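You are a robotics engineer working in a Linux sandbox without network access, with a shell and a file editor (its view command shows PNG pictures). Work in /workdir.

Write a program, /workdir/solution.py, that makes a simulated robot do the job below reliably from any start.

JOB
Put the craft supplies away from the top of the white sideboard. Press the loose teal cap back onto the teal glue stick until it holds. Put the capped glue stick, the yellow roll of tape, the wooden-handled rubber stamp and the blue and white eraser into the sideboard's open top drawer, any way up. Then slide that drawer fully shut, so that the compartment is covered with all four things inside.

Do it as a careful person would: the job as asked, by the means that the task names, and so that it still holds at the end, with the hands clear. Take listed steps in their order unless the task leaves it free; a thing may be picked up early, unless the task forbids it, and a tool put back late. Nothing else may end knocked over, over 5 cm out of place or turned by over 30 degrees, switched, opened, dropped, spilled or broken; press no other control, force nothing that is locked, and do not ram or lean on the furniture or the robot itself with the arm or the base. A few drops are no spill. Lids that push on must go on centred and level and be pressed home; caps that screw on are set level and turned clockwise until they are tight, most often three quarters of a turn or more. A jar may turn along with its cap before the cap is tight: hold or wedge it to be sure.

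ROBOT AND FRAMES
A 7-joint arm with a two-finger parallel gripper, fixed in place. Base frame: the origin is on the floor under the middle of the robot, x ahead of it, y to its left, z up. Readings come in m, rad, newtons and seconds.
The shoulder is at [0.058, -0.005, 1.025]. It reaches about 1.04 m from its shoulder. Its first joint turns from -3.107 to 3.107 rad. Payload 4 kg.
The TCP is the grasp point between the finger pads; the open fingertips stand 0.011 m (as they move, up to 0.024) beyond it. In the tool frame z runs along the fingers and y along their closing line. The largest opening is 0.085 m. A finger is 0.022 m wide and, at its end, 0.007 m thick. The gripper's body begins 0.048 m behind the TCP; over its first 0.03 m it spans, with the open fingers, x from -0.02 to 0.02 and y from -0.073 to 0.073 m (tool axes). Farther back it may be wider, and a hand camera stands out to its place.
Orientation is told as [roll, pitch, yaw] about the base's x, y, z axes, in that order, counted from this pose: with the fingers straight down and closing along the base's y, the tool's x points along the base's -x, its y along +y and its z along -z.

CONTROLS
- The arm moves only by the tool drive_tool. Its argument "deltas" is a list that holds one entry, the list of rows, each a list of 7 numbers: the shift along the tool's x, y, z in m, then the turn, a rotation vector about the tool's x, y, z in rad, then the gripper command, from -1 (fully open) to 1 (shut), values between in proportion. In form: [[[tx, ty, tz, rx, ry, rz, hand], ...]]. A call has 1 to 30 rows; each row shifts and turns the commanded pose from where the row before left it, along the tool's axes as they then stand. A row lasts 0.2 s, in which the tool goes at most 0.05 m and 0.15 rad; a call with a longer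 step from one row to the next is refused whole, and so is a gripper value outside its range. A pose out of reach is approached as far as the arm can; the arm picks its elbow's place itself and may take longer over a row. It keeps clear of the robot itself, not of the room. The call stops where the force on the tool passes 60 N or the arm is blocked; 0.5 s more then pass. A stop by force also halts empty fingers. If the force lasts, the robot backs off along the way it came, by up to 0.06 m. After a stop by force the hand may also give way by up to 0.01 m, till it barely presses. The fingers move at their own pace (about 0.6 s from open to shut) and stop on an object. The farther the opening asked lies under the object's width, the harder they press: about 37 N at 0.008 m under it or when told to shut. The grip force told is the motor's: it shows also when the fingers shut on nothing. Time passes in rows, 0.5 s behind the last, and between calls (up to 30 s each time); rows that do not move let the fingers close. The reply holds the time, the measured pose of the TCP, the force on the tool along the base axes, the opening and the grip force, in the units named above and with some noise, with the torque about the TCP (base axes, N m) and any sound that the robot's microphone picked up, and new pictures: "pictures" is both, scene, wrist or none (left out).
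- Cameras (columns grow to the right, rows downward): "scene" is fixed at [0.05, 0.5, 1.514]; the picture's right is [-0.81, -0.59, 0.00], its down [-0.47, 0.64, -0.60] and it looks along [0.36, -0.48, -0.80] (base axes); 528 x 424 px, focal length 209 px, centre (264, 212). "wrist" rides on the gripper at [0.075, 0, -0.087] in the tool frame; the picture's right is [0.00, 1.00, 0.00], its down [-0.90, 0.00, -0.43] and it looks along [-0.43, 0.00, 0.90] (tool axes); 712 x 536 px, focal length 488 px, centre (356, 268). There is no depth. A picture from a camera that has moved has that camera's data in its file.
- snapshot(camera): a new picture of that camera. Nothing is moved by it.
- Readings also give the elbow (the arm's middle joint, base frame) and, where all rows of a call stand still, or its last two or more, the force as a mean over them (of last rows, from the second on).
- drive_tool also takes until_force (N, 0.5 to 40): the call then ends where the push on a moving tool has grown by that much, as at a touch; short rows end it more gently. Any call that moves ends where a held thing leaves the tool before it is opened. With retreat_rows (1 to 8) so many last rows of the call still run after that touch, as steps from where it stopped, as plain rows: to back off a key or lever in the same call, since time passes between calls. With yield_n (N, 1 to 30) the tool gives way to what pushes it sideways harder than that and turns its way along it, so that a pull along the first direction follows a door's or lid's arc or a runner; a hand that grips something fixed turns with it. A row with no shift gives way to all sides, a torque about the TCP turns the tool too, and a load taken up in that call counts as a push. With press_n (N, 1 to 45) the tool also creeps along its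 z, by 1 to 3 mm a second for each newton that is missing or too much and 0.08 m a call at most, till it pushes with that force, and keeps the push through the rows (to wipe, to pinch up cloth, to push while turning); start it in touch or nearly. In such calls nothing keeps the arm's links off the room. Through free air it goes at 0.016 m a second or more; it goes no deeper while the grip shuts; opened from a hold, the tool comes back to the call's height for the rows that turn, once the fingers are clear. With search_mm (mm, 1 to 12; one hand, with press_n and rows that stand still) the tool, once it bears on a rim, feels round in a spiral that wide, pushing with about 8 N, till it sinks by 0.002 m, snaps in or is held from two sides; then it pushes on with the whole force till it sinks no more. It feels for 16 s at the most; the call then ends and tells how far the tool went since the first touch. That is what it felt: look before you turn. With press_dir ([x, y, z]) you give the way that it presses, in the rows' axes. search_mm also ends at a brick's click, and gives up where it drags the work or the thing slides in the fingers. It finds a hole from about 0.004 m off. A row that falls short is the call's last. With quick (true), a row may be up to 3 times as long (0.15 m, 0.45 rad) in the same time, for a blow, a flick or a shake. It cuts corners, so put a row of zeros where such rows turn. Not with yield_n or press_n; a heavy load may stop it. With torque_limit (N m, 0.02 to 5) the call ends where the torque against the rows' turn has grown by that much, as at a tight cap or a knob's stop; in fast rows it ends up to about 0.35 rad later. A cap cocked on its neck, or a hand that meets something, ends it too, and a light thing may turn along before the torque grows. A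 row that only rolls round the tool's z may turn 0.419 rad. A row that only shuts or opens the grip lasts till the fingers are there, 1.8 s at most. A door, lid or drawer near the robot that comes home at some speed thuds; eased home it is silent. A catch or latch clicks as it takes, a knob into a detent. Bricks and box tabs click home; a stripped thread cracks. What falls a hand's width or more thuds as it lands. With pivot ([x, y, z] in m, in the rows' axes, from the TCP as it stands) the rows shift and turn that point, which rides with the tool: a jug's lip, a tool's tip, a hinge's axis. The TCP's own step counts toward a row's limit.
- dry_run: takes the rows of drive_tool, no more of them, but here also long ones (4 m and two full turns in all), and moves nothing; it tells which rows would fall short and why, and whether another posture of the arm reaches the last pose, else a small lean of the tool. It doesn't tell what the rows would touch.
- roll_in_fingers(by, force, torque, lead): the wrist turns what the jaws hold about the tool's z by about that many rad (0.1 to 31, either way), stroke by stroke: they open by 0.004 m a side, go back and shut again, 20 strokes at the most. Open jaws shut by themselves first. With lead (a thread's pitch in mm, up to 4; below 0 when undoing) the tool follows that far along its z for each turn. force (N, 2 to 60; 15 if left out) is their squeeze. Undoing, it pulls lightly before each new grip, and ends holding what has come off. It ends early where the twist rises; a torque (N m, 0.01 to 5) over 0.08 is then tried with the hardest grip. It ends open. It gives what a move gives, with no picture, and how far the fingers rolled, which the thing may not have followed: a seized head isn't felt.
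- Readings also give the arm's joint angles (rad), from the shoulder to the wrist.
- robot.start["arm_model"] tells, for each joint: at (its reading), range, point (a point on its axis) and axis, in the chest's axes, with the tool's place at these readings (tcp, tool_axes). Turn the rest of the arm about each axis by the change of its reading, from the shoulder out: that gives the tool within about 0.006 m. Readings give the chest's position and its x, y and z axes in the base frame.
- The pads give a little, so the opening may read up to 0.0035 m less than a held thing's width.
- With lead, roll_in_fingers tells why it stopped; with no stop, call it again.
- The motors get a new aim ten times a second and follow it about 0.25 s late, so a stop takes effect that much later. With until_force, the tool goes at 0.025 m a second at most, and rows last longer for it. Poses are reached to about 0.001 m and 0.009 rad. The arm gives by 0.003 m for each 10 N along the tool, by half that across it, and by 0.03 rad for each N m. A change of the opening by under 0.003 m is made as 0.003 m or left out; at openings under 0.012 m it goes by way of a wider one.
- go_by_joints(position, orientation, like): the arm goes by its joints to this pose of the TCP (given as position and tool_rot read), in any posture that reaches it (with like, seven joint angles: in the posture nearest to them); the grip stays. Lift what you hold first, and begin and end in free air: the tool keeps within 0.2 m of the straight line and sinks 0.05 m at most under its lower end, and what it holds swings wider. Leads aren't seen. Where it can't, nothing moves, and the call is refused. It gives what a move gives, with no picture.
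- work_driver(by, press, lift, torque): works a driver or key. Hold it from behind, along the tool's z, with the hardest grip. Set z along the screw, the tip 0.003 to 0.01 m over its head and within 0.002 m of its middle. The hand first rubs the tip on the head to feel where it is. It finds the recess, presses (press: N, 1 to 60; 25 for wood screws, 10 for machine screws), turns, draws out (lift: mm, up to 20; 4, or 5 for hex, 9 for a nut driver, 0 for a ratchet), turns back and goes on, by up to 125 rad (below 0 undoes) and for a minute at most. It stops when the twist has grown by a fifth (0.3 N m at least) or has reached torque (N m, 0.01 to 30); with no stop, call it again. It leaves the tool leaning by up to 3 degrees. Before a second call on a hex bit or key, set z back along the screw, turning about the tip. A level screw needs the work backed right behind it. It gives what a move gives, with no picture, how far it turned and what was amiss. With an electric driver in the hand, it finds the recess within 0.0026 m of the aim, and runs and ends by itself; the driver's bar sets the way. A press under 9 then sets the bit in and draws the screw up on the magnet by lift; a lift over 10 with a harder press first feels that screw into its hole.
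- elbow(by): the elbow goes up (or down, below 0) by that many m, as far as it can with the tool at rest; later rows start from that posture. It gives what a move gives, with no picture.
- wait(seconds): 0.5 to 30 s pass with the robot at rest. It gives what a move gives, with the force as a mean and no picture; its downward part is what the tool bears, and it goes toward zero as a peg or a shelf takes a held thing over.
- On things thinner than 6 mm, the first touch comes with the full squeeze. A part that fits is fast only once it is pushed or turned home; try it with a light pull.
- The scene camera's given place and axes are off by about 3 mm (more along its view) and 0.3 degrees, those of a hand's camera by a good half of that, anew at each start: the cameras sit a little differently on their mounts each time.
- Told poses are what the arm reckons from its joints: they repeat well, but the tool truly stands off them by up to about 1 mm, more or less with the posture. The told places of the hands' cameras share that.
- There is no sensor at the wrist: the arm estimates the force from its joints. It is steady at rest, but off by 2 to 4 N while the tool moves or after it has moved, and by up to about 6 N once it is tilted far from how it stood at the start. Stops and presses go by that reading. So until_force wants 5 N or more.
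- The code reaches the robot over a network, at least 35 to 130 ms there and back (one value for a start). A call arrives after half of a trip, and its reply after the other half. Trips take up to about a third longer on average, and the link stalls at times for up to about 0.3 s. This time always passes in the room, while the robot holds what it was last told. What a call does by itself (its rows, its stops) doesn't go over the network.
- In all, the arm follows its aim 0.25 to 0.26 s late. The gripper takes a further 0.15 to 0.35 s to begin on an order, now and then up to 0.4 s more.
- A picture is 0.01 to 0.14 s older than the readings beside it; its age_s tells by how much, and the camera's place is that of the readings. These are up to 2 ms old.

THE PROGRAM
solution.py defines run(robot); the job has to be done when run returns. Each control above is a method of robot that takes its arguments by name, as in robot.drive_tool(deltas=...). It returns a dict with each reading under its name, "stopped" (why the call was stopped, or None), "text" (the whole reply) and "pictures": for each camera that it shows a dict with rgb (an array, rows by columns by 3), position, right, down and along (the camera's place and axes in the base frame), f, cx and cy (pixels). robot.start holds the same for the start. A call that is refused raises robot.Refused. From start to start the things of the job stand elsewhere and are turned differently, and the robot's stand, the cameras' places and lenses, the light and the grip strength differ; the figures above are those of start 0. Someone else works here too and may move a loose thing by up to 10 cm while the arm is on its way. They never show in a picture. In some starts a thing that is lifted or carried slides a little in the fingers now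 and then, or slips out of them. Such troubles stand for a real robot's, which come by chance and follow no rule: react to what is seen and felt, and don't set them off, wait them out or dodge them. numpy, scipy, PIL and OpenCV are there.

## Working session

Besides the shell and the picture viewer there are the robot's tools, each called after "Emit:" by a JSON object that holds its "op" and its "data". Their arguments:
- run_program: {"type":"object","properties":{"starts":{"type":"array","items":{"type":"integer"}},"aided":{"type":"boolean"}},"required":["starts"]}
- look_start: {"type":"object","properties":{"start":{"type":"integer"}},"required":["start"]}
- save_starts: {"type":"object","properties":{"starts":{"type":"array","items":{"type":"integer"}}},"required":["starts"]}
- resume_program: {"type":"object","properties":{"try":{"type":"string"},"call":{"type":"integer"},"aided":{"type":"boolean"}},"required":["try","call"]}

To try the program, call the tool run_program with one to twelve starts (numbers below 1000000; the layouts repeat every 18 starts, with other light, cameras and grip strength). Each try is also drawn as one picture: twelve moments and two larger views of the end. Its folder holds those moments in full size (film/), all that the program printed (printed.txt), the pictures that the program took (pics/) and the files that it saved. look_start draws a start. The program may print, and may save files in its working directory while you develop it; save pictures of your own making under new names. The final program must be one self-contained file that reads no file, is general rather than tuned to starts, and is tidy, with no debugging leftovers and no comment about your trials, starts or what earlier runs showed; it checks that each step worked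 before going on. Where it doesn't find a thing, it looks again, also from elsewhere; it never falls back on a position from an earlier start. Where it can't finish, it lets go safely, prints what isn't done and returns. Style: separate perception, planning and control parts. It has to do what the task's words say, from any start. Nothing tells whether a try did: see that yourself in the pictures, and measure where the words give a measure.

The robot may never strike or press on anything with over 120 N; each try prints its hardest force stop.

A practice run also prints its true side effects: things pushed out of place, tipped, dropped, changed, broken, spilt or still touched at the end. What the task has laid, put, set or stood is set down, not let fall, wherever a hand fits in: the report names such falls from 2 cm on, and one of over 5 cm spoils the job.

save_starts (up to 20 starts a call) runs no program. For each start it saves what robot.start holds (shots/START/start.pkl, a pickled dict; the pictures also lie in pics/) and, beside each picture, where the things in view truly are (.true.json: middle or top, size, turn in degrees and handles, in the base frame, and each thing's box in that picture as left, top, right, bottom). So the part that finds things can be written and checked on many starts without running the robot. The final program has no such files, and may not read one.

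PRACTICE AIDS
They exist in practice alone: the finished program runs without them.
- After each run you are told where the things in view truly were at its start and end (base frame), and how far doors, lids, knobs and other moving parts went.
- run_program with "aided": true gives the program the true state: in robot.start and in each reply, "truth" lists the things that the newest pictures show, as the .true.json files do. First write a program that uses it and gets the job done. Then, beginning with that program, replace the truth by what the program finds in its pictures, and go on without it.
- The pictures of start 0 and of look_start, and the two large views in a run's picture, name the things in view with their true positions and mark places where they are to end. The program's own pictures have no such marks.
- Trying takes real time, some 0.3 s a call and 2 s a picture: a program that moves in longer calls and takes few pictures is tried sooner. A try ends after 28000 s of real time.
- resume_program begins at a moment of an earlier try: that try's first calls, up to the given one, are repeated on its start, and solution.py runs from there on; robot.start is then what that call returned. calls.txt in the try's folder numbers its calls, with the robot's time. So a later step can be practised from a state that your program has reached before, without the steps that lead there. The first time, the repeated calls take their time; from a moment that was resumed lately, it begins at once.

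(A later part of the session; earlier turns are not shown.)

```bash
cd /workdir && cat src/a_head.py src/b_models.py src/g_plan.py
```

```text
"""Cap the glue stick, put the craft supplies into the open drawer and slide it shut.

The file has five parts: geometry and models, perception, planning, control, and the job.
Lengths are in metres and angles in radians, in the robot's base frame unless noted.
"""
import contextlib
import copy
import itertools
from dataclasses import dataclass

import cv2
import numpy as np
from scipy.ndimage import distance_transform_edt, map_coordinates
from scipy.optimize import minimize
from scipy.spatial.transform import Rotation

# ======================================================================================
# Geometry and models
# ======================================================================================

UP = np.array([0.0, 0.0, 1.0])
FINGERS_DOWN = np.diag([1.0, -1.0, -1.0])


class Trouble(Exception):
    """A step could not be done."""


def turn(axis, angle):
    """Rotation matrix about axis 0, 1 or 2."""
    i, j = (axis + 1) % 3, (axis + 2) % 3
    matrix = np.eye(3)
    matrix[i, i] = matrix[j, j] = np.cos(angle)
    matrix[j, i], matrix[i, j] = np.sin(angle), -np.sin(angle)
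    return matrix


def wrap(angle):
    return (angle + np.pi) % (2 * np.pi) - np.pi


def ramp(value, zero, one):
    return np.clip((value - zero) / (one - zero), 0.0, 1.0)


def attitude(yaw, pitch, roll=0.0):
    """Tool axes. Yaw is the side that the camera is on; pitch leans the fingers that way."""
    return turn(2, yaw) @ turn(1, -pitch) @ turn(0, roll) @ FINGERS_DOWN


def attitude_angles(axes):
    yaw, pitch, roll = Rotation.from_matrix(axes @ FINGERS_DOWN).as_euler("ZYX")
    return np.array([yaw, -pitch, roll])


@dataclass
class Pose:
    """A frame: its origin p, and its axes as the columns of R."""
    p: np.ndarray
    R: np.ndarray

    def outer(self, points):
        return np.asarray(points) @ self.R.T + self.p

    def inner(self, points):
        return (np.asarray(points) - self.p) @ self.R

    def shifted(self, by):
        return Pose(self.p + by, self.R)

    def __matmul__(self, other):
        return Pose(self.outer(other.p), self.R @ other.R)

    def inverse(self):
        return Pose(-self.p @ self.R, self.R.T)


def corners(low, high):
    return np.array(list(itertools.product(*zip(low, high))), float)


def ring(radius, z, count=28):
    angle = np.arange(count) * 2 * np.pi / count
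    return np.c_[radius * np.cos(angle), radius * np.sin(angle), np.full(count, z)]


def lathe(*profile):
    """Points of a round convex body, from (radius, height) pairs."""
    return np.vstack([ring(radius, z) for radius, z in profile])


def box_distance(points, low, high):
    """Signed distance from points to a box."""
    beyond = np.maximum(np.subtract(low, points), np.subtract(points, high))
    return np.linalg.norm(np.maximum(beyond, 0), axis=-1) + np.minimum(beyond.max(-1), 0)


def arc(radius, z, count=72):
    """A level circle as an edge: its points and its tangents."""
    points = ring(radius, z, count)
    return points, np.cross(UP, points) / radius


def line(start, end, count):
    """A straight edge: its points and its tangents."""
    step = np.subtract(end, start)
    return np.linspace(start, end, count), np.tile(step / np.linalg.norm(step), (count, 1))


def joined(*edges):
    return tuple(np.vstack(part) for part in zip(*edges))


@dataclass
class Grip:
    """Where a thing may be taken: a point, the closing lines through it, and the width there."""
    point: tuple
    lines: np.ndarray
    width: float
    depth: float = 0.011    # how far up the pads the point should lie
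    cost: float = 0.0


@dataclass(eq=False)
class Kind:
    """A kind of thing. Its frame has z up and the origin under its middle when it stands."""
    name: str
    colour: str
    parts: list             # convex bodies as (points, has the colour)
    stances: list           # ways to rest, as (rotation, period of its look about the vertical)
    grips: list
    round: bool = False

    def __post_init__(self):
        self.points = np.vstack([points for points, _ in self.parts])
        self.low, self.high = self.points.min(0), self.points.max(0)
        self.middle = (self.low + self.high) / 2
        painted = np.vstack([points for points, coloured in self.parts if coloured])
        self.spot = (painted.min(0) + painted.max(0)) / 2
        self.span = float(np.linalg.norm(np.ptp(painted, axis=0)))

    def resting(self, stance, x, y, yaw, level):
        """Pose on a surface at that level, with the coloured part over (x, y)."""
        axes = turn(2, yaw) @ self.stances[stance][0]
        origin = np.array([x, y, 0.0]) - axes @ self.spot
        origin[2] = level - (self.points @ axes[2]).min()
        return Pose(origin, axes)


@dataclass(eq=False)
class Thing:
    kind: Kind
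    pose: Pose
    likeness: float = 0.0
    rise: float = 0.0       # how far something under it holds it up
    studied: bool = False   # seen from several sides since it was last moved

    @property
    def middle(self):
        return self.pose.outer(self.kind.middle)

    @property
    def foot(self):
        return float(self.pose.outer(self.kind.points)[:, 2].min())

    @property
    def upright(self):
        return self.pose.R[2, 2] > 0.9

    def distance(self, points):
        local = self.pose.inner(points)
        if self.kind.round:
            local = np.c_[np.hypot(*local[:, :2].T), np.zeros(len(local)), local[:, 2]]
            return box_distance(local, self.kind.low, self.kind.high)
        return np.min([box_distance(local, part.min(0), part.max(0)) for part, _ in self.kind.parts], axis=0)


X_LINE, Y_LINE, Z_LINE = np.eye(3)[:, None]
ANY_LINE = ring(1.0, 0.0, 36)[:18]
STANDING, ON_SIDE = np.eye(3), turn(0, np.pi / 2)
CAP_RADIUS, CAP_HEIGHT = 0.013, 0.024
GLUE_TOP, NECK_TOP, CAP_LOOSE, CAP_HOME = 0.0835, 0.076, 0.074, 0.0665     # heights above the stick's foot
STICK_BODY = [(lathe((0.0118, 0.0), (0.0118, 0.0135)), False),
              (lathe((0.0125, 0.0135), (0.0125, 0.0615)), True),
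              (lathe((0.0125, 0.0615), (0.0125, 0.066)), False)]

STICK_RIMS = [(0.0125, 0.0615), (0.0125, 0.0655), (0.0107, 0.066), (0.0106, 0.0757), (0.0088, 0.0825)]
CAP_RIMS = [(CAP_RADIUS, 0.0), (CAP_RADIUS, CAP_HEIGHT - 0.001), (CAP_RADIUS - 0.001, CAP_HEIGHT)]

CAP = Kind("cap", "teal", [(lathe((CAP_RADIUS, 0.0), (CAP_RADIUS, CAP_HEIGHT)), True)],
           [(STANDING, 0), (ON_SIDE, np.pi)],
           [Grip((0, 0, 0.013), ANY_LINE, 0.026), Grip((0, 0, 0.012), Z_LINE, CAP_HEIGHT, cost=0.5)], round=True)
OPEN_STICK = Kind("open glue stick", "teal",
                  STICK_BODY + [(lathe((0.0107, 0.066), (0.0107, NECK_TOP), (0.009, GLUE_TOP)), False)],
                  [(STANDING, 0), (ON_SIDE, np.pi)], [Grip((0, 0, 0.05), ANY_LINE, 0.025)], round=True)
STICK = Kind("glue stick", "teal",
             STICK_BODY + [(lathe((CAP_RADIUS, CAP_HOME), (CAP_RADIUS, CAP_HOME + CAP_HEIGHT)), True)],
             [(STANDING, 0), (ON_SIDE, 2 * np.pi)],
             [Grip((0, 0, 0.07), ANY_LINE, 0.026, 0.016, 0.3), Grip((0, 0, 0.045), ANY_LINE, 0.025, 0.016)],
             round=True)
TAPE = Kind("tape", "yellow",
            [(lathe((0.0205, 0.0), (0.0205, 0.015)), True),
             (ring(0.0148, 0.0), False), (ring(0.0148, 0.015), False)],
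            [(STANDING, 0), (ON_SIDE, np.pi)],
            [Grip((0, 0, 0.008), ANY_LINE, 0.041, 0.02), Grip((0, 0, 0.0075), Z_LINE, 0.015, 0.012, 0.5)],
            round=True)
STAMP = Kind("stamp", "wood",
             [(corners((-0.031, -0.0125, 0.0), (0.031, 0.0125, 0.004)), False),
              (corners((-0.031, -0.0135, 0.004), (0.031, 0.0135, 0.018)), True),
              (corners((-0.025, -0.0137, 0.004), (0.025, -0.0135, 0.0175)), False),
              (lathe((0.0085, 0.018), (0.007, 0.04)), True),
              (lathe((0.007, 0.04), (0.0135, 0.051), (0.016, 0.061), (0.0145, 0.069), (0.009, 0.0755),
                     (0.002, 0.078)), True)],
             [(axes, 2 * np.pi) for axes in (STANDING, turn(0, 1.52), turn(0, -1.52), turn(1, 1.9))],
             [Grip((0, 0, 0.061), ANY_LINE, 0.032, 0.02)])
ERASER = Kind("eraser", "blue",
              [(corners((-0.031, -0.011, 0.0), (0.01, 0.011, 0.012)), True),
               (corners((0.01, -0.011, 0.0), (0.031, 0.011, 0.012)), False)],
              [(STANDING, np.pi), (ON_SIDE, np.pi)],
              [Grip((-0.003, 0, 0.006), Y_LINE, 0.022, 0.02), Grip((0, 0, 0.006), Z_LINE, 0.012, 0.02),
               Grip((0, 0, 0.006), X_LINE, 0.062, 0.02, 0.8)])
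SUPPLIES = [STICK, TAPE, STAMP, ERASER]


@dataclass
class Sideboard:
    """The frame lies on the floor under the top's front edge, on the drawer's middle line,
    with x into the sideboard. The drawer stands out by `opening`."""
    frame: Pose
    opening: float

    TOP, DEPTH, HALF_LENGTH, FACE, SIDE_WALL = 0.8, 0.45, 0.745, 0.012, -0.95
    FLOOR, HALF_FLOOR, RAIL = 0.576, 0.202, (0.222, 0.725)
    PANEL_TOP, PANEL_FOOT, HALF_PANEL, PANEL_THICKNESS = 0.777, 0.55, 0.243, 0.018
    DOOR_KNOBS = ((-0.005, -0.276, 0.66), (-0.005, 0.276, 0.66))

    @classmethod
    def at(cls, heading, x, y, opening):
        """From its heading and the robot's place (x, y) in the sideboard's own frame."""
        axes = turn(2, heading)
        return cls(Pose(-axes @ [x, y, 0.0], axes), opening)

    @property
    def numbers(self):
        return np.array([self.heading, *self.frame.inner(np.zeros(3))[:2], self.opening])

    @property
    def heading(self):
        return float(np.arctan2(self.frame.R[1, 0], self.frame.R[0, 0]))

    @property
    def panel(self):
        """x of the outer face of the drawer's front panel."""
        return self.FACE - self.opening

    def level(self, thing):
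        """Height of the surface that a thing is on: the drawer's floor or the top."""
        return min((self.FLOOR, self.TOP), key=lambda level: abs(level - thing.foot))

    def over_top(self, points, margin=0.0):
        x, y, _ = self.frame.inner(points).T
        return (x > margin) & (x < self.DEPTH - margin) & (np.abs(y) < self.HALF_LENGTH - margin)

    def over_drawer(self, points, margin=0.0):
        x, y, _ = self.frame.inner(points).T
        return (x > self.panel + 0.03 + margin) & (x < 0.12) & (np.abs(y) < self.HALF_FLOOR - margin)


def fingertip(opening):
    """How far the fingertips stand beyond the TCP."""
    return -0.033 + np.sqrt(0.057 ** 2 - (opening / 2 - 0.0063) ** 2)


def finger_boxes(opening):
    """Pads and their linkages in the tool frame, as (low, high) corners."""
    tip, half = fingertip(opening), opening / 2
    right = [((-0.011, half, tip - 0.038), (0.011, half + 0.007, tip)),
             ((-0.013, half + 0.004, tip - 0.06), (0.013, half + 0.018, tip - 0.018)),
             ((-0.02, half * 0.5, -0.075), (0.02, max(half + 0.03, 0.06), tip - 0.045))]
    return right + [((a[0], -b[1], a[2]), (b[0], -a[1], b[2])) for a, b in right]


HAND_BOXES = [((-0.036, -0.042, -0.3), (0.036, 0.042, -0.055)),      # body and wrist
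              ((0.04, -0.016, -0.13), (0.098, 0.016, -0.078)),       # camera
              ((0.035, -0.047, -0.176), (0.075, 0.047, -0.146)),
              ((-0.06, -0.018, -0.12), (-0.035, 0.018, -0.07))]


# ======================================================================================
# Planning
# ======================================================================================

WIDE_OPEN = 0.085
HAND_LENGTH = 0.3095
WRIST_REACH, EASY_REACH = (0.27, 0.722), (0.33, 0.69)      # from the shoulder to the wrist
PITCHES = np.arange(-0.55, 0.96, 0.1)
TIP_CLEARANCE = 0.003
HEMMED_IN = 8.5     # the crowding from which a grasp leaves too thin a gap


def skin(low, high, spacing):
    """Points on the faces of a box."""
    counts = np.ceil(np.subtract(high, low) / spacing).astype(int) + 1
    grid = np.indices(counts).reshape(3, -1).T
    grid = grid[((grid == 0) | (grid == counts - 1)).any(1)]
    return np.add(low, grid / (counts - 1) * np.subtract(high, low))


PALM = skin((-0.02, -0.02, -0.05), (0.02, 0.02, -0.048), 0.005)
PAD = np.array([(x, 0, -z) for x in np.linspace(-0.011, 0.011, 23) for z in np.linspace(0, 0.037, 38)])


def outer_points(kind):
    """Points all over the outside of a kind of thing."""
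    if kind.round:
        heights = np.linspace(0, kind.high[2], 2 + int(kind.high[2] / 0.014))
        return np.vstack([ring(kind.high[0], z, 14) for z in heights])
    return np.vstack([skin(part.min(0), part.max(0), 0.011) for part, _ in kind.parts])


def hand_points(opening, held=None):
    """Points on the hand, and on a thing that it holds, in the tool frame."""
    bodies = [skin(*box, 0.014) for box in finger_boxes(opening)] + [skin(*box, 0.03) for box in HAND_BOXES]
    return np.vstack(bodies + ([held.pose.outer(outer_points(held.kind))] if held else []))


class Reach:
    """What the arm can do, judged from its shoulder."""

    def __init__(self, shoulder):
        self.shoulder = shoulder

    def bearing(self, point):
        return float(np.arctan2(point[1] - self.shoulder[1], point[0] - self.shoulder[0]))

    def swing(self, pose):
        """How far the camera is turned from the arm's outer side."""
        return float(wrap(attitude_angles(pose.R)[0] - self.bearing(pose.p)))

    def wrist(self, pose):
        return pose.p - HAND_LENGTH * pose.R[:, 2] - self.shoulder

    def near_mast(self, pose):
        """From 0 to 1: how near the arm comes to the mast behind the shoulder's left, or to its overhanging head."""
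        x, y, z = self.wrist(pose)
        return max(ramp(np.arctan2(y, x), 1.55, 1.95), ramp(np.arctan2(y, x), 1.15, 1.5) * ramp(z, 0.22, 0.32))

    def strain(self, *poses):
        """0 for easy poses, rising toward the arm's limits, infinite beyond them."""
        worst = 0.0
        for pose in poses:
            wrist = self.wrist(pose)
            stretch = np.linalg.norm(wrist)
            swing = abs(wrap(np.arctan2(pose.R[1, 0], pose.R[0, 0]) - self.bearing(pose.p)))
            if not WRIST_REACH[0] < stretch < WRIST_REACH[1] or swing > 2.3 or np.hypot(*wrist[:2]) < 0.18:
                return np.inf
            folded, stretched = ramp(stretch, np.array(EASY_REACH), np.array(WRIST_REACH))
            worst = max(worst, 0.25 * swing ** 2 + folded + 1.5 * stretched + 2 * self.near_mast(pose))
        return worst

    def drawn_in(self, pose):
        """The pose, moved toward the shoulder on its level until it is within easy reach."""
        x, y, z = self.wrist(pose)
        share = np.sqrt(max(EASY_REACH[1] ** 2 - z ** 2, 0.01)) / np.hypot(x, y)
        return pose.shifted(min(share - 1, 0.0) * np.array([x, y, 0.0]))

    def between(self, start, goal, step, swing=None):
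        """Poses along a straight line; the hand turns the way that keeps its wrist off its limit."""
        first, last = attitude_angles(start.R), attitude_angles(goal.R)
        bearing = self.bearing(start.p)
        first[0] = bearing + (self.swing(start) if swing is None else swing)
        last[0] = bearing + wrap(self.bearing(goal.p) - bearing) + self.swing(goal)
< truncated lines 373-441 >
...s
class Grasp:
    pose: Pose
    width: float
    opening: float
    hover: Pose             # from where the hand comes
    crowding: float = 0.0


def grasp_pose(point, level, yaw, pitch, grip):
    """The tool pose whose pads hold a point well without touching the surface below."""
    axes, tip = attitude(yaw, pitch), fingertip(grip.width)
    lowest = level + TIP_CLEARANCE + tip * np.cos(pitch) + 0.011 * abs(np.sin(pitch))
    height = max(point[2] + (tip - grip.depth) * np.cos(pitch), lowest)
    pad = (PAD + [0, 0, tip]) @ axes.T
    level_with = np.exp(-((pad[:, 2] + height - point[2]) / 0.002) ** 2) + 1e-12
    return Pose(np.array([*(point[:2] - level_with @ pad[:, :2] / level_with.sum()), height]), axes)


def plan_grasps(thing, reach, surroundings, purpose=lambda pose: 0.0):
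    """Good ways to take a thing. `purpose` tells what a grasp costs for what is to follow."""
    choices = []
    for grip in thing.kind.grips:
        point, lines = thing.pose.outer(grip.point), grip.lines @ thing.pose.R.T
        level = max(thing.foot, point[2] - 0.008) if thing.rise else thing.foot     # keep off what holds it up
        slopes = np.abs(lines[:, 2])
        for closing in lines[slopes <= min(slopes.min() + 0.05, 0.35)]:
            for side, pitch in itertools.product((-1, 1), PITCHES):
                yaw = np.arctan2(closing[1], closing[0]) + side * np.pi / 2
                pose = grasp_pose(point, level, yaw, pitch, grip)
                hover = pose.shifted(0.065 * UP - 0.045 * pose.R[:, 2])
                cost = grip.cost + 3 * (pitch - 0.3) ** 2 + reach.strain(pose, hover) + purpose(pose)
                choices += [(cost + tight, Grasp(pose, grip.width, min(grip.width + spare, WIDE_OPEN), hover))
                            for spare, tight in ((0.026, 0.0), (0.014, 0.6))]

    def crowding(grasp):
        points = hand_points(grasp.opening)
        outward = surroundings.way_out(grasp.pose, points)
        if outward.any():
            grasp.hover = grasp.pose.shifted(outward + 0.025 * UP)
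        way = surroundings.way_up(grasp.hover, 0.0) + [grasp.hover]
        if surroundings.crowding(way, points, thing) > 9:
            return np.inf
        knock = max(0.0, 1 - thing.distance(grasp.pose.outer(PALM)).min() / 0.008)
        way += reach.between(grasp.hover, grasp.pose, 0.02)
        grasp.crowding = 10 * knock + surroundings.crowding(way, points, thing)
        return grasp.crowding if grasp.crowding < 14 else np.inf
    return cheapest(choices, crowding)


def neighbour_in_way(thing, reach, surroundings, purpose):
    """The neighbour on the top that is best set aside before a hemmed-in thing is taken, or None.
    What holds the thing up stays."""
    def crowding(wanted, among, purpose=lambda pose: 0.0):
        grasps = plan_grasps(wanted, reach, among, purpose)
        return grasps[0].crowding if grasps else 20.0

    board, now = surroundings.board, crowding(thing, surroundings, purpose)
    near = [other for other in surroundings.things if other is not thing and board.level(other) == board.TOP
            and (0.04 if thing.rise else 0.0) < np.hypot(*(other.middle - thing.middle)[:2]) < 0.14]
    if now < HEMMED_IN or not near or crowding(thing, surroundings.without(*near), purpose) > now - 2:
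        return None
    return min(near, key=lambda other: crowding(thing, surroundings.without(other), purpose)
               + 1.5 * crowding(other, surroundings) + 10 * np.linalg.norm(other.middle - thing.middle))


def plan_set_downs(held, width, tool, spots, reach, surroundings, tilts, purpose):
    """Good tool poses at which a held thing just rests on one of the (point, cost) spots,
    with the hand's pitch changed by one of the tilts, the first for choice."""
    _, pitch, _ = attitude_angles(tool.R)
    body, choices = held.pose.outer(held.kind.points), []
    pads = np.vstack([corners(*box) for box in finger_boxes(width)])
    for yaw, tilt in itertools.product(np.arange(24) * np.pi / 12, tilts):
        if PITCHES[0] - 0.05 <= pitch + tilt <= PITCHES[-1] + 0.05:
            axes = attitude(yaw, pitch + tilt)
            under = axes @ held.middle
            under[2] = min((body @ axes[2]).min(), (pads @ axes[2]).min())
            for point, cost in spots:
                pose = Pose(point - under, axes)
                choices.append((cost + 5 * abs(tilt - tilts[0]) + reach.strain(pose) + purpose(pose), pose))
    points = hand_points(min(width + 0.02, WIDE_OPEN), held)

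    def crowding(pose):
        way = surroundings.way_up(pose, 0.06)
        return surroundings.crowding(way, points) + reach.strain(way[-1]) - min(reach.strain(way[-1]), 1.0)
    return cheapest(choices, crowding)


def drawer_spots(surroundings, near):
    """Places on the drawer's floor as (point, cost): its middle is best, then what is near a point,
    and not too close to what is in there already."""
    board, spots = surroundings.board, []
    side = np.clip(board.frame.inner(near)[1], -0.05, 0.05)
    inside = [thing for thing in surroundings.things if board.level(thing) == board.FLOOR]
    for x, y in itertools.product(np.arange(board.panel + 0.09, -0.03, 0.025), np.arange(-0.15, 0.151, 0.025)):
        spot = board.frame.outer([x, y, board.FLOOR])
        company = sum(ramp(np.hypot(*(spot - thing.middle)[:2]), 0.085, 0.04) for thing in inside)
        spots.append((spot, 30 * (x - board.panel / 2 - 0.03) ** 2 + 3 * (y - side) ** 2 + company))
    return spots


def top_spots(surroundings, near, shunned=()):
    """Places on the top as (point, cost): near a point, and not too close to the edge or to the shunned things.
    What looks free behind clutter may be the plain upper face of something flat."""
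    board, spots = surroundings.board, []
    for x, y in itertools.product(np.arange(0.04, 0.25, 0.03), np.arange(-0.36, 0.25, 0.03)):
        from_edge = board.frame.outer(np.linspace((0.02, y, board.TOP), (x, y, board.TOP), 24))
        spot = from_edge[-1]
        behind = any(clutter.distance(from_edge).min() < 0.018 for clutter in surroundings.clutter)
        company = sum(ramp(np.hypot(*(spot - thing.middle)[:2]), 0.14, 0.06) for thing in shunned)
        spots.append((spot, 3 * np.hypot(*(spot - near)[:2]) + 2 * ramp(x, 0.09, 0.03) + 8 * behind + 3 * company))
    return spots


def plan_route(start, goal, points, reach, surroundings, carrying):
    """Stops from start to goal: up, across and down. A held thing goes low, and over the top
    or the drawer all the way."""
    board, routes = surroundings.board, []
    a, b = board.frame.inner([start.p, goal.p])
    level = board.FLOOR if max(a[2], b[2]) < board.TOP - 0.02 else board.TOP
    for height in np.arange(level + (0.012 if carrying else 0.06), board.TOP + 0.3, 0.02):
        first, last = (pose.shifted(UP * max(0.0, height - pose.outer(points)[:, 2].min())) for pose in (start, goal))
        stops = [start, first, last, goal]
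        if carrying and (a[0] > 0.03) != (b[0] > 0.03):
            crossing = a[1] + (b[1] - a[1]) * (a[0] - 0.03) / (a[0] - b[0])
            if abs(crossing) > 0.15:
                via = board.frame.outer([0.03, np.clip(crossing, -0.15, 0.15), max(first.p[2], last.p[2])])
                stops.insert(2, Pose(via, reach.between(first, last, 1.0)[0].R))
        routes.append((6 * (height - board.TOP), stops))

    def crowding(stops):
        way = reach.through(stops[1:-1], 0.02)
        return surroundings.crowding(way, points) + min(reach.strain(*way), 20.0)
    return cheapest(routes, crowding, 1)[0]


def plan_sidesteps(start, points, reach, surroundings):
    """Poses on a level with the start that the hand gets to through free air, the easiest first."""
    goals = [(10 * distance, start.shifted(by)) for distance in (0.06, 0.12) for by in ring(distance, 0.0, 8)]

    def crowding(goal):
        cost = surroundings.crowding(reach.between(start, goal, 0.02), points)
        return cost if cost < 3 else np.inf
    return cheapest([(cost + reach.strain(goal) + abs(reach.bearing(goal.p)), goal) for cost, goal in goals],
                    crowding, 10)


def viewpoint(target, heading, distance, pitch, mount, reach):
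    """A tool pose from which the wrist camera, mounted so, looks at a point."""
    choices, yaw = [], heading + 0.5 * wrap(reach.bearing(target) - heading)
    changes = itertools.product(np.arange(-2, 5) * 0.2, np.arange(-2, 4) * 0.1, (0, -0.04))
    for more_yaw, more_pitch, more_distance in changes:
        axes = attitude(yaw + more_yaw, pitch + more_pitch)
        pose = Pose(target - axes @ (mount.R[:, 2] * (distance + more_distance) + mount.p), axes)
        strain = 30 * max(0, np.linalg.norm(reach.wrist(pose)) - EASY_REACH[1]) + reach.near_mast(pose)
        choices.append((0.3 * abs(more_yaw) + 2 * abs(more_pitch) - 4 * more_distance + strain, pose))
    return min(choices, key=lambda pair: pair[0])[1]


def plan_side_views(target, mount, reach, surroundings):
    """Tool poses from which the wrist camera looks down at a point from the left, the right, beyond and before it."""
    bearing, points = reach.bearing(target), hand_points(WIDE_OPEN)
    axes = attitude(bearing, 0.5)
    sides = ((-0.02, 0.115), (-0.02, -0.115), (0.09, 0), (-0.11, 0))
    eyes = [target + turn(2, bearing) @ [x, y, 0.26] for x, y in sides]
    poses = [Pose(eye - axes @ mount.p, axes) for eye in eyes]
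    return [pose for pose in poses if reach.strain(pose) + surroundings.crowding([pose], points) < 6]


def lookout(pose, aside, reach):
    """A pose like the given one, swung aside about the shoulder and drawn in to where the air is free."""
    offset = pose.p - reach.shoulder
    radius = np.clip(np.hypot(*offset[:2]), 0.33, 0.45 if aside else 0.55)
    bearing = np.clip(reach.bearing(pose.p) + aside, -1.7, 1.3)
    return Pose(reach.shoulder + turn(2, bearing) @ [radius, 0, offset[2]], turn(2, aside) @ pose.R)


def righting_tilts(thing, tool):
    """Changes of a holding hand's pitch, the best first, after which a round thing settles a quarter turn
    nearer to upright. Empty if it is upright or the hand cannot turn it so far."""
    axis, pitch = thing.pose.R[:, 2], attitude_angles(tool.R)[1]
    if thing.upright or abs(axis @ tool.R[:, 1]) > 0.15:
        return []
    way = np.sign(0.2 - pitch if axis[2] < -0.7 else axis @ np.cross(UP, tool.R[:, 1]))
    topple = np.arctan2(thing.kind.high[0], thing.kind.middle[2])
    tilts = way * (np.pi / 2 - topple * np.array([0.0, 0.14, 0.28, 0.42, 0.56]))
    return [tilt for tilt in tilts if PITCHES[0] - 0.03 < pitch + tilt < PITCHES[-1] + 0.03]


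def lying_cost(thing, reach):
    """What it costs to take a thing that lies so with a hand that can then stand it up."""
    x, y, z = thing.pose.R[:, 2]
    hand = Pose(thing.middle, attitude(np.arctan2(-y, -x), PITCHES[-1]))
    return 0.0 if abs(z) > 0.7 else 2 * min(reach.strain(hand), 3.0)


def level_tool(cap, yaw):
    """Tool axes that hold a cap level, given its pose in the tool frame."""
    x, y, z = cap.R[:, 2]
    return attitude(yaw, np.arcsin(x), np.arctan2(-y, -z))


def capping_cost(grasp, stick, reach):
    """What a grasp of the standing cap costs for putting it on the stick."""
    pitch = attitude_angles(grasp.R)[1]
    there = Pose(stick.pose.p + (GLUE_TOP + 0.04) * UP, attitude(reach.bearing(stick.pose.p), pitch))
    return reach.strain(there) + 6 * (pitch - 0.35) ** 2


def plan_stick_views(stick, held, width, start, reach, surroundings):
    """Pairs of tool poses, the nearer first, that show the stick's neck from both sides. The cap is
    held level and, where there is room, just over the top, so that it could not fall far."""
    choices = []
    for swing, aside, height in itertools.product(np.arange(-5, 6) * 0.4, (0, -0.01, 0.01), (0.012, 0.03, 0.06, 0.098)):
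        tool = level_tool(held.pose, reach.bearing(stick.pose.p) + swing)
        feet = (stick.pose.p + height * UP + 0.047 * np.cross(tool[:, 1], UP)
                + np.outer(aside + np.array([-1, 1]) * (0.018 + 0.27 * height), tool[:, 1]))
        pair = [Pose(foot - tool @ held.pose.p, tool) for foot in feet]
        pair.sort(key=lambda pose: np.linalg.norm(pose.p - start.p))
        over = Pose(stick.pose.p + NECK_TOP * UP - tool @ held.pose.p, tool)
        overhang = ramp(surroundings.board.frame.inner(feet)[:, 0].min(), 0.014, -0.004)
        choices.append((25 * height + 20 * abs(aside) + 2.5 * overhang + 0.2 * np.linalg.norm(tool - start.R)
                        + reach.strain(*pair, over), pair))
    points = hand_points(width, held)
    return cheapest(choices, lambda pair: surroundings.crowding(pair + [pair[1].shifted(0.04 * UP)], points))


def plan_hooking(tool, foot, rim, allowance):
    """Legs, as (poses, gain), that seat a cap whose mouth's middle is at `foot` in the tool frame.
    The fit is tighter than the arm is exact. So the cap comes down leaning, passes the neck's rim with
    its low lip, draws the neck against that lip, and is then levelled on the way down.
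    The allowance shifts all of it outward, in mm."""
    outward = np.cross(UP, tool[:, 1])

    def pose(lean, out, up):
        axes = Rotation.from_rotvec(0.25 * lean * tool[:, 1]).as_matrix() @ tool
        return Pose(rim + ((out + allowance) * outward + up * UP) / 1000 - axes @ foot, axes)

    # Steps are (share of the lean, mm outward, mm over the rim).
    legs = [([(0.4, -0.8, 18), (0.8, -0.8, 16), (1, -0.8, 14), (1, -0.8, 12)], 1.0),
            ([(1, -0.8, 10), (1, -0.8, 8.5)], 0.5),
            ([(1, -0.8, 6), (1, -1, 4.4), (1, -1.9, 4)], 0.5),
            ([(1, -2.3, 3), (1, -2.1, 1), (1, -1.4, -0.8)], 0.3),
            ([(1, 0.2, -1), (1, 2, -1.2)], 0.0),
            ([(1, 2, -2), (0.7, 2, -2.6), (0.4, 2, -3.3), (0, 1.8, -4.2)], 0.0),
            ([(0, 0.8, -5), (0, 0, -5.8)], 0.0)]
    return [([pose(*step) for step in steps], gain) for steps, gain in legs]


def plan_pushes(board, reach):
    """Ways to push the drawer shut with the fingertips, as lists of tool poses from just before
    its front panel to home. The hand leans more as it nears the top's edge."""
    def pose(x, y, yaw, pitch):
        axes = attitude(board.heading + yaw, pitch)
        pads = np.vstack([corners(*box) for box in finger_boxes(0.0)[::3]]) @ axes.T
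        front = (pads @ board.frame.R[:, 0]).max()
        return Pose(board.frame.outer([x - front, y, 0.735]) - axes[:, 2] * [0, 0, fingertip(0.0)], axes)

    choices = []
    for y, yaw, pitch in itertools.product((0, -0.05, 0.05, -0.1, 0.1, -0.16, 0.16), (0, -0.3, 0.3), (0.3, 0.2, 0.4)):
        way = [pose(board.panel - 0.02, y, yaw, pitch)]
        way += [pose(x, y, yaw, np.interp(x, (-0.24, -0.07), (pitch, 0.7)))
                for x in np.arange(board.FACE, board.panel, -0.03)[::-1]]
        choices.append((4 * abs(y) + abs(yaw) + abs(pitch - 0.3) + min(reach.strain(*way), 50.0), way))
    return cheapest(choices, lambda way: 0.0, 12)
```

```bash
cd /workdir && cat src/i_job.py
```

```text
# ======================================================================================
# The job
# ======================================================================================

class Missing(Trouble):
    """A thing is nowhere to be seen."""


class Job:
    TRIES = 8
    PLAIN_ENOUGH = 0.35     # how plainly the sideboard has to show

    def __init__(self, robot):
        self.arm = Arm(robot)
        self.reach = self.arm.reach
        self.board, self.clutter = None, {}
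        self.things = {}                        # where each kind was last seen or put
        self.held, self.held_width = None, 0.0  # what is in the fingers, in the tool frame
        self.missed = []                        # tool poses at which a grasp has failed
        self.astray = set()                     # the kinds that have slipped, or were not as they seemed
        self.placed = set()                     # the kinds that were set down in the drawer
        self.capped = self.shut = False

    # ---- Looking ---------------------------------------------------------------------

    @property
    def kinds(self):
        return SUPPLIES if self.capped else [CAP, OPEN_STICK] + SUPPLIES[1:]

    @property
    def loose_kinds(self):
        return [kind for kind in self.kinds if not (self.held and self.held.kind is kind)]

    @property
    def surroundings(self):
        return Surroundings(self.board, list(self.clutter.values()), list(self.things.values()))

    def in_drawer(self, kind):
        return kind in self.things and self.board.level(self.things[kind]) < self.board.TOP

    def in_hand(self, tool):
        """The held thing as it is with the tool at that pose."""
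        return Thing(self.held.kind, tool @ self.held.pose)

    def viewpoint(self, x, y, z, distance, pitch):
        target = self.board.frame.outer([x, y, z])
        return viewpoint(target, self.board.heading, distance, pitch, self.arm.mount, self.reach)

    def look_from(self, pose):
        """A view from a pose, or with an empty hand from as near to it as the arm gets."""
        for _ in range(2):
            try:
                self.move(*self.route(pose), pictures="wrist")
                return self.arm.view(held=self.held)
            except FellShort:
                if self.held:
                    raise
                self.sidestep()
        return self.arm.look()

    def find_sideboard(self):
        """Guesses its place from all pictures so far and checks the guess from above the drawer.
        Gives the views from there."""
        arm = self.arm
        views = [arm.scene_view(), arm.view()]
        for aside in (0, 0, 0.7, -0.7, 0, 1.4, -1.4, 0):
            self.board = guess_sideboard(views)[0]
            pose = lookout(self.viewpoint(-0.1, 0, 0.75, 0.5, 0.55), aside, self.reach)
            with contextlib.suppress(Stopped):
                if not arm.swing_to(pose):
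                    arm.go(pose)
            views.append(arm.look())
            self.board, plainness = max((fit_sideboard(views[2:], guess) for guess in guess_sideboard(views)[:3]),
                                        key=lambda fit: fit[1])
            if plainness > self.PLAIN_ENOUGH:
                return views[2:]
        raise Missing("the sideboard and its open drawer were not found")

    def survey(self, shift=0.0, drawer_views=()):
        """Looks over the whole top and finds what is on it: from above, and if that is not enough, from the front."""
        self.arm.asked = self.arm.asked if self.held else WIDE_OPEN
        wanted, views = [kind for kind in self.loose_kinds if not self.in_drawer(kind)], list(drawer_views)
        for x, pitch in ((0.13, 0.75 - 2 * abs(shift)), (0.0, 0.8)):
            sides = np.array([0.15, -0.08, -0.31]) + shift
            if self.board.frame.inner(self.arm.pose.p)[1] < sides[1]:
                sides = sides[::-1]
            views += [self.look_from(self.viewpoint(x, y, self.board.TOP, 0.43, pitch)) for y in sides]
            if drawer_views:
                board, plainness = fit_sideboard(views, self.board)
                self.board = board if plainness > self.PLAIN_ENOUGH else self.board
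                self.clutter["drawer"] = Clutter.in_drawer(views, self.board)
            top = self.board.TOP
            found = find_all([view.part(self.board, top) for view in views], wanted, top,
                             lambda point: self.board.over_top(point, -0.01), self.astray)
            if len(found) == len(wanted) and not self.astray:
                break
        self.things = {kind: thing for kind, thing in self.things.items() if self.in_drawer(kind)}
        self.things.update({thing.kind: thing for thing in found})
        self.clutter["top"] = Clutter.on_top(views, self.board, found)

    def inspect_drawer(self, shift=0.0):
        """Looks into the drawer and notes which of the supplies are in it. With a shift to the left,
        it also looks farther in under the top."""
        board, farther = self.board, max(shift, 0.0)
        self.arm.asked = self.arm.asked if self.held else WIDE_OPEN
        poses = [self.viewpoint(x + farther, y + shift, board.FLOOR, 0.46, pitch + 4 * farther)
                 for x, y, pitch in ((-0.1, 0.07, 0.45), (-0.06, -0.07, 0.6))]
        views = [self.look_from(pose).part(board, board.FLOOR) for pose in poses]
        wanted = [kind for kind in self.loose_kinds if self.in_drawer(kind) or kind not in self.things]
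        found = find_all(views, wanted, board.FLOOR, board.over_drawer, self.astray)
        self.things = {kind: thing for kind, thing in self.things.items() if kind not in wanted}
        self.things.update({thing.kind: thing for thing in found})

    def locate(self, kind):
        """Where a thing is. One that is missing is sought on the top and in the drawer."""
        looks = [(self.survey, 0.0), (self.inspect_drawer, 0.0), (self.survey, 0.12), (self.survey, -0.1),
                 (self.inspect_drawer, 0.07), (self.inspect_drawer, -0.07)]
        if not self.board.over_top(self.arm.pose.p):
            looks[:2] = looks[1::-1]
        while not self.sure_of(kind):
            if not looks:
                raise Missing(f"the {kind.name} was not found")
            look, shift = looks.pop(0)
            self.unwind()
            look(shift)
        return self.things[kind]

    def sure_of(self, kind):
        """Whether a thing's place is known. One that has gone astray on the top is first looked at closely."""
        thing = self.things.get(kind)
        if thing and kind in self.astray and not (thing.studied or self.held or self.in_drawer(kind)):
            self.study(thing, ANY_RISE)
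        return kind in self.things

    def find_near(self, views, old, radius, rises):
        level = self.board.level(old)
        views = [view.part(self.board, level) for view in views] if level == self.board.TOP else views
        others = [thing for thing in self.things.values() if thing.kind is not old.kind]
        return find(views, old.kind, level, lambda point: np.linalg.norm(point - old.middle) < radius, others, rises)

    def study(self, old, rises=(0.0,), radius=0.12):
        """Looks at a thing from several sides, to tell how it rests. Gives None if it is not about there."""
        self.arm.asked, views, thing = WIDE_OPEN, [], None
        poses = plan_side_views(old.middle, self.arm.mount, self.reach, self.surroundings)
        for pose in poses:
            views.append(self.look_from(pose))
            if len(views) in (2, len(poses)):
                thing = self.find_near(views, old, radius, rises)
                if not thing or thing.upright:
                    break
        self.things.pop(old.kind, None)
        if thing:
            self.things[old.kind], thing.studied = thing, True
        return thing

    def refresh(self, view, wanted):
        """Finds again in a close view what lies nearby, since things may have been moved.
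        Gives the wanted kind, if the view shows it."""
        for kind in sorted(self.things, key=lambda other: other is not wanted):
            old = self.things[kind]
            if kind is wanted or np.linalg.norm(old.middle - view.camera.p) < 0.35:
                new = self.find_near([view], old, 0.13, [old.rise]) or stick_by_rims(view, old)
                if new and old.studied and np.linalg.norm(new.middle - old.middle) < 0.008:
                    old.pose = old.pose.shifted([*(new.middle - old.middle)[:2], 0.0])
                elif new and (kind is wanted or new.likeness > 0.62 and np.linalg.norm(new.middle - old.middle) > 0.01):
                    self.things[kind] = new
                elif kind is wanted:
                    del self.things[kind]
        return self.things.get(wanted)

    # ---- Moving things ---------------------------------------------------------------

    @property
    def hand_points(self):
        return hand_points(max(self.arm.width, self.arm.asked), self.held)

    def route(self, goal):
        return plan_route(self.arm.aim, goal, self.hand_points, self.reach, self.surroundings, bool(self.held))[1:]

    def back_out(self):
        """Draws the hand out from under the top, if it has reached in there."""
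        outward = self.surroundings.way_out(self.arm.aim, self.hand_points)
        if outward.any():
            self.arm.shift(outward + 0.005 * UP)
            self.check_hold()

    def move(self, *stops, pictures="none"):
        try:
            self.arm.go(*stops, step=Arm.CAREFUL if self.held else Arm.FAST, pictures=pictures)
        finally:
            self.check_hold()

    def travel(self, goal):
        self.move(*self.route(goal))

    def sidestep(self):
        """If the arm cannot rise, as with its elbow under the robot's own mast, moves it to where it can."""
        arm = self.arm
        if not arm.can_do([arm.aim.shifted(0.06 * UP)]):
            goals = plan_sidesteps(arm.aim, self.hand_points, self.reach, self.surroundings)
            goal = next((goal for goal in goals if arm.can_do([goal, goal.shifted(0.1 * UP)])), None)
            if goal:
                self.move(goal)

    def unwind(self, stuck=False):
        """Brings the arm back to an easy posture, if it has drifted from it or is stuck."""
        with contextlib.suppress(Stopped):
            self.sidestep()
        if (stuck or self.arm.twisted) and not self.held:
            pose = lookout(self.viewpoint(-0.1, 0, 0.75, 0.5, 0.55), 0, self.reach)
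            with contextlib.suppress(Stopped):
                self.travel(Pose(pose.p, self.arm.aim.R))
            if self.arm.pose.p[2] > self.board.TOP + 0.25:
                self.arm.swing_to(pose)
        self.arm.raise_elbow()

    def check_hold(self):
        if self.held and (self.arm.lost_hold or self.arm.width < 0.5 * self.held_width):
            kind, self.held = self.held.kind, None
            self.astray.add(kind)
            raise Trouble(f"the {kind.name} slipped out of the fingers")

    def choose_grasp(self, thing, purpose):
        def cost(pose):
            return purpose(pose) + sum(3 * ramp(np.linalg.norm(pose.R - miss.R), 0.8, 0.2) for miss in self.missed
                                       if np.linalg.norm(pose.p - miss.p) < 0.02)

        for grasp in plan_grasps(thing, self.reach, self.surroundings, cost):
            if self.arm.can_do(self.route(grasp.hover) + [grasp.pose]):
                return grasp
        del self.things[thing.kind]
        raise Stopped(f"the {thing.kind.name} is out of reach")

    def pick(self, kind, purpose=lambda pose: 0.0):
        """Takes a thing, after setting aside on the top those neighbours that hem it in."""
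        for _ in range(3):
            neighbour = neighbour_in_way(self.locate(kind), self.reach, self.surroundings, purpose)
            if not neighbour:
                break
            try:
                self.take(neighbour.kind)
                self.set_down(top_spots(self.surroundings, neighbour.middle, self.things.values()))
            finally:
                self.things.pop(kind, None)     # so that the top is looked over anew
        self.take(kind, purpose)

    def take(self, kind, purpose=lambda pose: 0.0):
        """Grips a thing, after a close look at it. The fingers end shut on it, at its place."""
        arm, thing = self.arm, self.locate(kind)
        self.astray.add(kind)
        self.unwind()
        grasp = self.choose_grasp(thing, purpose)
        bearable = max(grasp.crowding, HEMMED_IN) + 2
        for _ in range(4):
            arm.asked = grasp.opening if self.in_drawer(kind) or grasp.crowding > 2.0 else WIDE_OPEN
            before, thing = thing.middle, self.refresh(self.look_from(grasp.hover), kind)
            if not thing:
                raise Trouble(f"the {kind.name} is not where it was")
            grasp = self.choose_grasp(thing, lambda pose: purpose(pose) + 0.3 * np.linalg.norm(pose.R - arm.aim.R))
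            if np.linalg.norm(thing.middle - before) < 0.012:
                break
        if grasp.crowding > bearable:
            raise Trouble(f"the {kind.name} is hemmed in")
        arm.asked = grasp.opening
        self.travel(grasp.hover)
        del self.things[kind]
        self.missed.append(grasp.pose)
        met = arm.feel(0.5 * (grasp.pose.p - arm.aim.p), 8)
        view = arm.look()
        overlap, share = match(view, kind, thing.pose)
        if share > 0.3 and overlap < 0.25 and not stick_by_rims(view, thing):
            raise Trouble(f"the {kind.name} has been moved")
        if (met or arm.feel(grasp.pose.p - arm.aim.p, 8)) and not arm.near(grasp.pose, 0.004, 0.05):
            raise Trouble(f"the fingers met something on their way to the {kind.name}")
        arm.set_fingers(0.0)
        if not -0.007 < arm.width - grasp.width < 0.004:
            raise Trouble(f"the fingers did not close on the {kind.name} as they should")
        self.missed.pop()
        self.astray.remove(kind)
        in_hand = arm.pose.inverse() @ thing.pose
        off_middle = (arm.pose.inner(thing.middle) - grasp.pose.inner(thing.middle))[1]
        self.held, self.held_width = Thing(kind, in_hand.shifted([0, -off_middle, 0])), arm.width
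        self.back_out()

    def set_down(self, spots, tilts=(0.0,), purpose=lambda pose: 0.0):
        """Lowers the held thing onto the best of the spots until it rests, and lets go."""
        arm = self.arm
        poses = plan_set_downs(self.held, self.held_width, arm.aim, spots, self.reach, self.surroundings,
                               tilts, purpose)
        pose = next((p for p in poses if arm.can_do(self.route(p))), None)
        if not pose:
            raise Trouble(f"there is no room to put the {self.held.kind.name} down")
        self.travel(pose.shifted(0.03 * UP))
        self.lower(pose.p[2])
        self.let_go()

    def lower(self, height):
        """Goes down until the held thing rests, which it should with the TCP at that height."""
        arm = self.arm
        for _ in range(4):
            before = arm.pose.p[2]
            arm.feel(UP * (height - 0.012 - before), 6)
            self.check_hold()
            if arm.pose.p[2] < height + 0.004 or before - arm.pose.p[2] < 0.002:
                return

    def let_go(self):
        """Opens the fingers and rises into free air."""
        arm = self.arm
        if self.held:
            self.things[self.held.kind] = self.in_hand(arm.pose)
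        self.held, arm.aim = None, arm.pose
        arm.set_fingers(min(arm.width + 0.02, WIDE_OPEN))
        self.back_out()
        arm.shift(0.04 * UP)
        above = arm.aim.shifted(max(self.board.TOP + 0.11 - arm.aim.p[2], 0.03) * UP)
        arm.go(*([above] if self.reach.strain(above) < np.inf else []), self.reach.drawn_in(above))
        arm.raise_elbow()

    def stow(self, kind):
        """Sets a thing down in the drawer. One that has fallen into it is laid anew, if the hand fits in."""
        if self.held and self.held.kind is not kind:
            self.set_down(top_spots(self.surroundings, self.arm.pose.p))
        if not self.held:
            thing = self.locate(kind)
            if self.in_drawer(kind):
                grasps = [] if kind in self.placed else plan_grasps(thing, self.reach, self.surroundings)
                self.placed.add(kind)
                if not grasps or grasps[0].crowding > 5.0:
                    return
            self.pick(kind)
        flat = np.ptp(self.in_hand(self.arm.pose).pose.outer(kind.points)[:, 2]) < 0.03
        self.set_down(drawer_spots(self.surroundings, self.arm.pose.p), (0.0, -0.15, -0.3) if flat else (0.0,))
        self.placed.add(kind)

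    # ---- The cap ---------------------------------------------------------------------

    def stand_up(self, kind):
        """Gets a round thing upright on the top, by quarter turns about the fingers' closing line.
        From where the hand cannot turn it, it is first laid down at a better place."""
        board = self.board
        for _ in range(8):
            thing = self.locate(kind)
            on_top = board.level(thing) == board.TOP and not thing.rise
            if on_top and not thing.upright and not thing.studied:
                thing = self.study(thing)
                if not thing:
                    continue
            if on_top and thing.upright:
                return thing
            self.pick(kind, lambda pose: 4.0 * (on_top and not righting_tilts(self.things[kind], pose)))
            tilts = righting_tilts(self.in_hand(self.arm.pose), self.arm.pose) if on_top else []
            self.set_down(top_spots(self.surroundings, self.arm.pose.p), tilts + [0.0],
                          lambda pose: lying_cost(self.in_hand(pose), self.reach))
        raise Trouble(f"the {kind.name} would not stand up")

    def cap_stick(self):
        if self.held:
            self.set_down(top_spots(self.surroundings, self.arm.pose.p))
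        if OPEN_STICK in self.things and CAP not in self.things:    # a cap that slipped may sit on the stick
            perch = np.array([*self.things[OPEN_STICK].middle[:2], self.board.TOP + CAP_LOOSE])
            self.study(Thing(CAP, Pose(perch, STANDING)), [CAP_LOOSE], 0.01)
        self.stand_up(CAP)
        stick = self.stand_up(OPEN_STICK)
        self.pick(CAP, lambda pose: capping_cost(pose, self.things.get(OPEN_STICK, stick), self.reach))
        if not self.in_hand(self.arm.pose).upright:
            raise Trouble("the cap is not upright")
        taken = self.held.pose
        for allowance, doubt in ((0.0, 0.0028), (-0.5, 0.005), (0.7, 0.0)):
            tool, rim = self.measure_fit(taken, doubt)
            foot = self.held.pose.p
            if self.arm.thread(plan_hooking(tool, foot, rim, allowance), foot) and self.press_cap(rim):
                return
            self.check_hold()
            self.arm.shift(0.03 * UP)
        raise Trouble("the cap did not go onto the stick")

    def measure_fit(self, taken, doubt):
        """Measures the stick, and the cap between the pads, in two close views. Goes to just over the stick.
        Gives the tool axes that hold the cap level and the middle of the neck's rim."""
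        arm = self.arm
        for _ in range(3):
            stick = self.locate(OPEN_STICK)
            if not stick.upright or self.in_drawer(OPEN_STICK):
                raise Trouble("the stick is not standing on the top")
            pairs = plan_stick_views(stick, self.held, self.held_width, arm.pose, self.reach, self.surroundings)
            if not pairs:
                raise Trouble("the stick is out of reach")
            views = [(self.look_from(pose), arm.view(covered=False)) for pose in pairs[0]]
            rim = neck_rim([view for view, _ in views], stick.pose)
            if rim is not None:
                break
            self.refresh(self.look_from(Pose(np.array([*arm.aim.p[:2], self.board.TOP + 0.16]), arm.aim.R)), OPEN_STICK)
        else:
            raise Trouble("the stick's neck could not be measured")
        stick.pose = Pose(np.array([*rim[:2], stick.pose.p[2]]), np.eye(3))
        cap = fit_held_cap([view for _, view in views], arm.mount, self.held.pose)
        change = self.held.pose.inverse() @ cap
        if np.hypot(*change.p[:2]) > 0.005 or abs(change.p[2]) > 0.008 or change.R[2, 2] < np.cos(0.12):
            raise Trouble("the cap has shifted in the fingers")
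        self.held.pose = cap = settle_depth(cap, taken, arm.mount, rim[2] - stick.foot - NECK_TOP, doubt)
        tool = level_tool(cap, attitude_angles(arm.aim.R)[0])
        over = Pose(rim + 0.02 * UP - tool @ cap.p, tool)
        self.move(Pose(np.array([*arm.aim.p[:2], over.p[2]]), tool), over)
        return tool, rim

    def press_cap(self, rim):
        """Presses the seated cap home, harder each time. Tells whether it went; then the hand holds the stick."""
        arm = self.arm
        for force in (18, 26, 34):
            met = arm.feel(-(0.007 + force * Arm.GIVE) * UP, force)
            self.check_hold()
            snapped, tool = "snap" in arm.heard, arm.pose
            home = met and abs(tool.outer(self.held.pose.p)[2] - rim[2] + NECK_TOP - CAP_HOME) < 0.002
            if snapped or home and force == 34:
                self.held, self.capped = Thing(STICK, tool.inverse() @ self.things.pop(OPEN_STICK).pose), True
                arm.shift(0.015 * UP)
                return True
            if not met:
                break
            arm.shift(0.003 * UP)
        return False

    # ---- The drawer ------------------------------------------------------------------

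    def check_drawer(self):
        """Looks that all four things are in the drawer, and seeks once more what turns out not to be."""
        self.inspect_drawer()
        for kind in SUPPLIES:
            if kind not in self.placed or kind not in self.things:
                try:
                    self.persist(self.stow, kind)
                except Missing:
                    print(f"The {kind.name} shows neither in the drawer nor on the top.")

    def shut_drawer(self):
        arm, board, inward = self.arm, self.board, self.board.frame.R[:, 0]
        self.unwind()
        arm.asked = 0.0
        above = 0.07 * UP
        way = next((w for w in plan_pushes(board, self.reach) if arm.can_do(self.route(w[0].shifted(above)) + w)), None)
        if not way:
            raise Stopped("the drawer's front is out of reach")
        self.travel(way[0].shifted(above))
        if arm.feel(-above, 12):
            board.opening += 0.02
            raise Trouble("the drawer stands out farther than it seemed")
        why = arm.drive(self.reach.through(way[:-1], Arm.SLOW))
        for force in () if why else (15, 25):
            met = arm.feel(way[-1].p - arm.aim.p + (0.01 + force * Arm.GIVE) * inward, force)
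            left = (way[-1].p - arm.pose.p) @ inward
            self.shut = met and left < (0.015 if "click" in arm.heard else 0.008 if force == 25 else -np.inf)
            if self.shut:
                break
            arm.shift(-0.005 * inward)
        arm.shift(-0.05 * inward)
        if not self.shut:
            raise Trouble("the drawer did not go home")
        arm.drive(self.reach.between(arm.aim, arm.aim.shifted(0.15 * UP), Arm.CAREFUL))

    # ---- All of it -------------------------------------------------------------------

    def persist(self, step, *arguments):
        """Does a step, and after any trouble clears the hand and does it again."""
        for tries_left in reversed(range(self.TRIES)):
            try:
                return step(*arguments)
            except Trouble as trouble:
                if isinstance(trouble, Missing) or not tries_left:
                    raise
                print(f"Trying again: {trouble}.")
                if not self.held and self.arm.pose.p[2] < self.board.TOP + 0.2:
                    with contextlib.suppress(Trouble):
                        self.let_go()
                with contextlib.suppress(Trouble):
                    self.unwind(isinstance(trouble, Stopped))

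    def give_up(self):
        """Sets down what is held, wherever the hand is, and moves the hand clear."""
        arm, board = self.arm, self.board
        if self.held:
            spots = top_spots if board.over_top(arm.pose.p) else drawer_spots
            with contextlib.suppress(Trouble):
                self.set_down(spots(self.surroundings, arm.pose.p))
        with contextlib.suppress(Trouble):
            if self.held:
                self.lower(board.FLOOR)
            self.let_go()

    def undone(self):
        steps = [] if self.capped else ["the cap is not on the glue stick"]
        steps += [f"the {kind.name} is not in the drawer" for kind in SUPPLIES if kind not in self.placed]
        return steps + ([] if self.shut else ["the drawer is not shut"])

    def run(self):
        try:
            self.persist(self.survey, 0.0, self.find_sideboard())
            self.persist(self.cap_stick)
            for kind in SUPPLIES:
                with contextlib.suppress(Missing):
                    self.persist(self.stow, kind)
            self.persist(self.check_drawer)
            self.persist(self.shut_drawer)
        except Exception as trouble:    # whatever went wrong, end with the hand empty and clear
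            print(f"Giving up: {trouble}.")
            if self.things or self.held:
                self.give_up()
        print("Not done: " + "; ".join(self.undone()) + "." if self.undone() else "All done.")


def run(robot):
    Job(robot).run()
```

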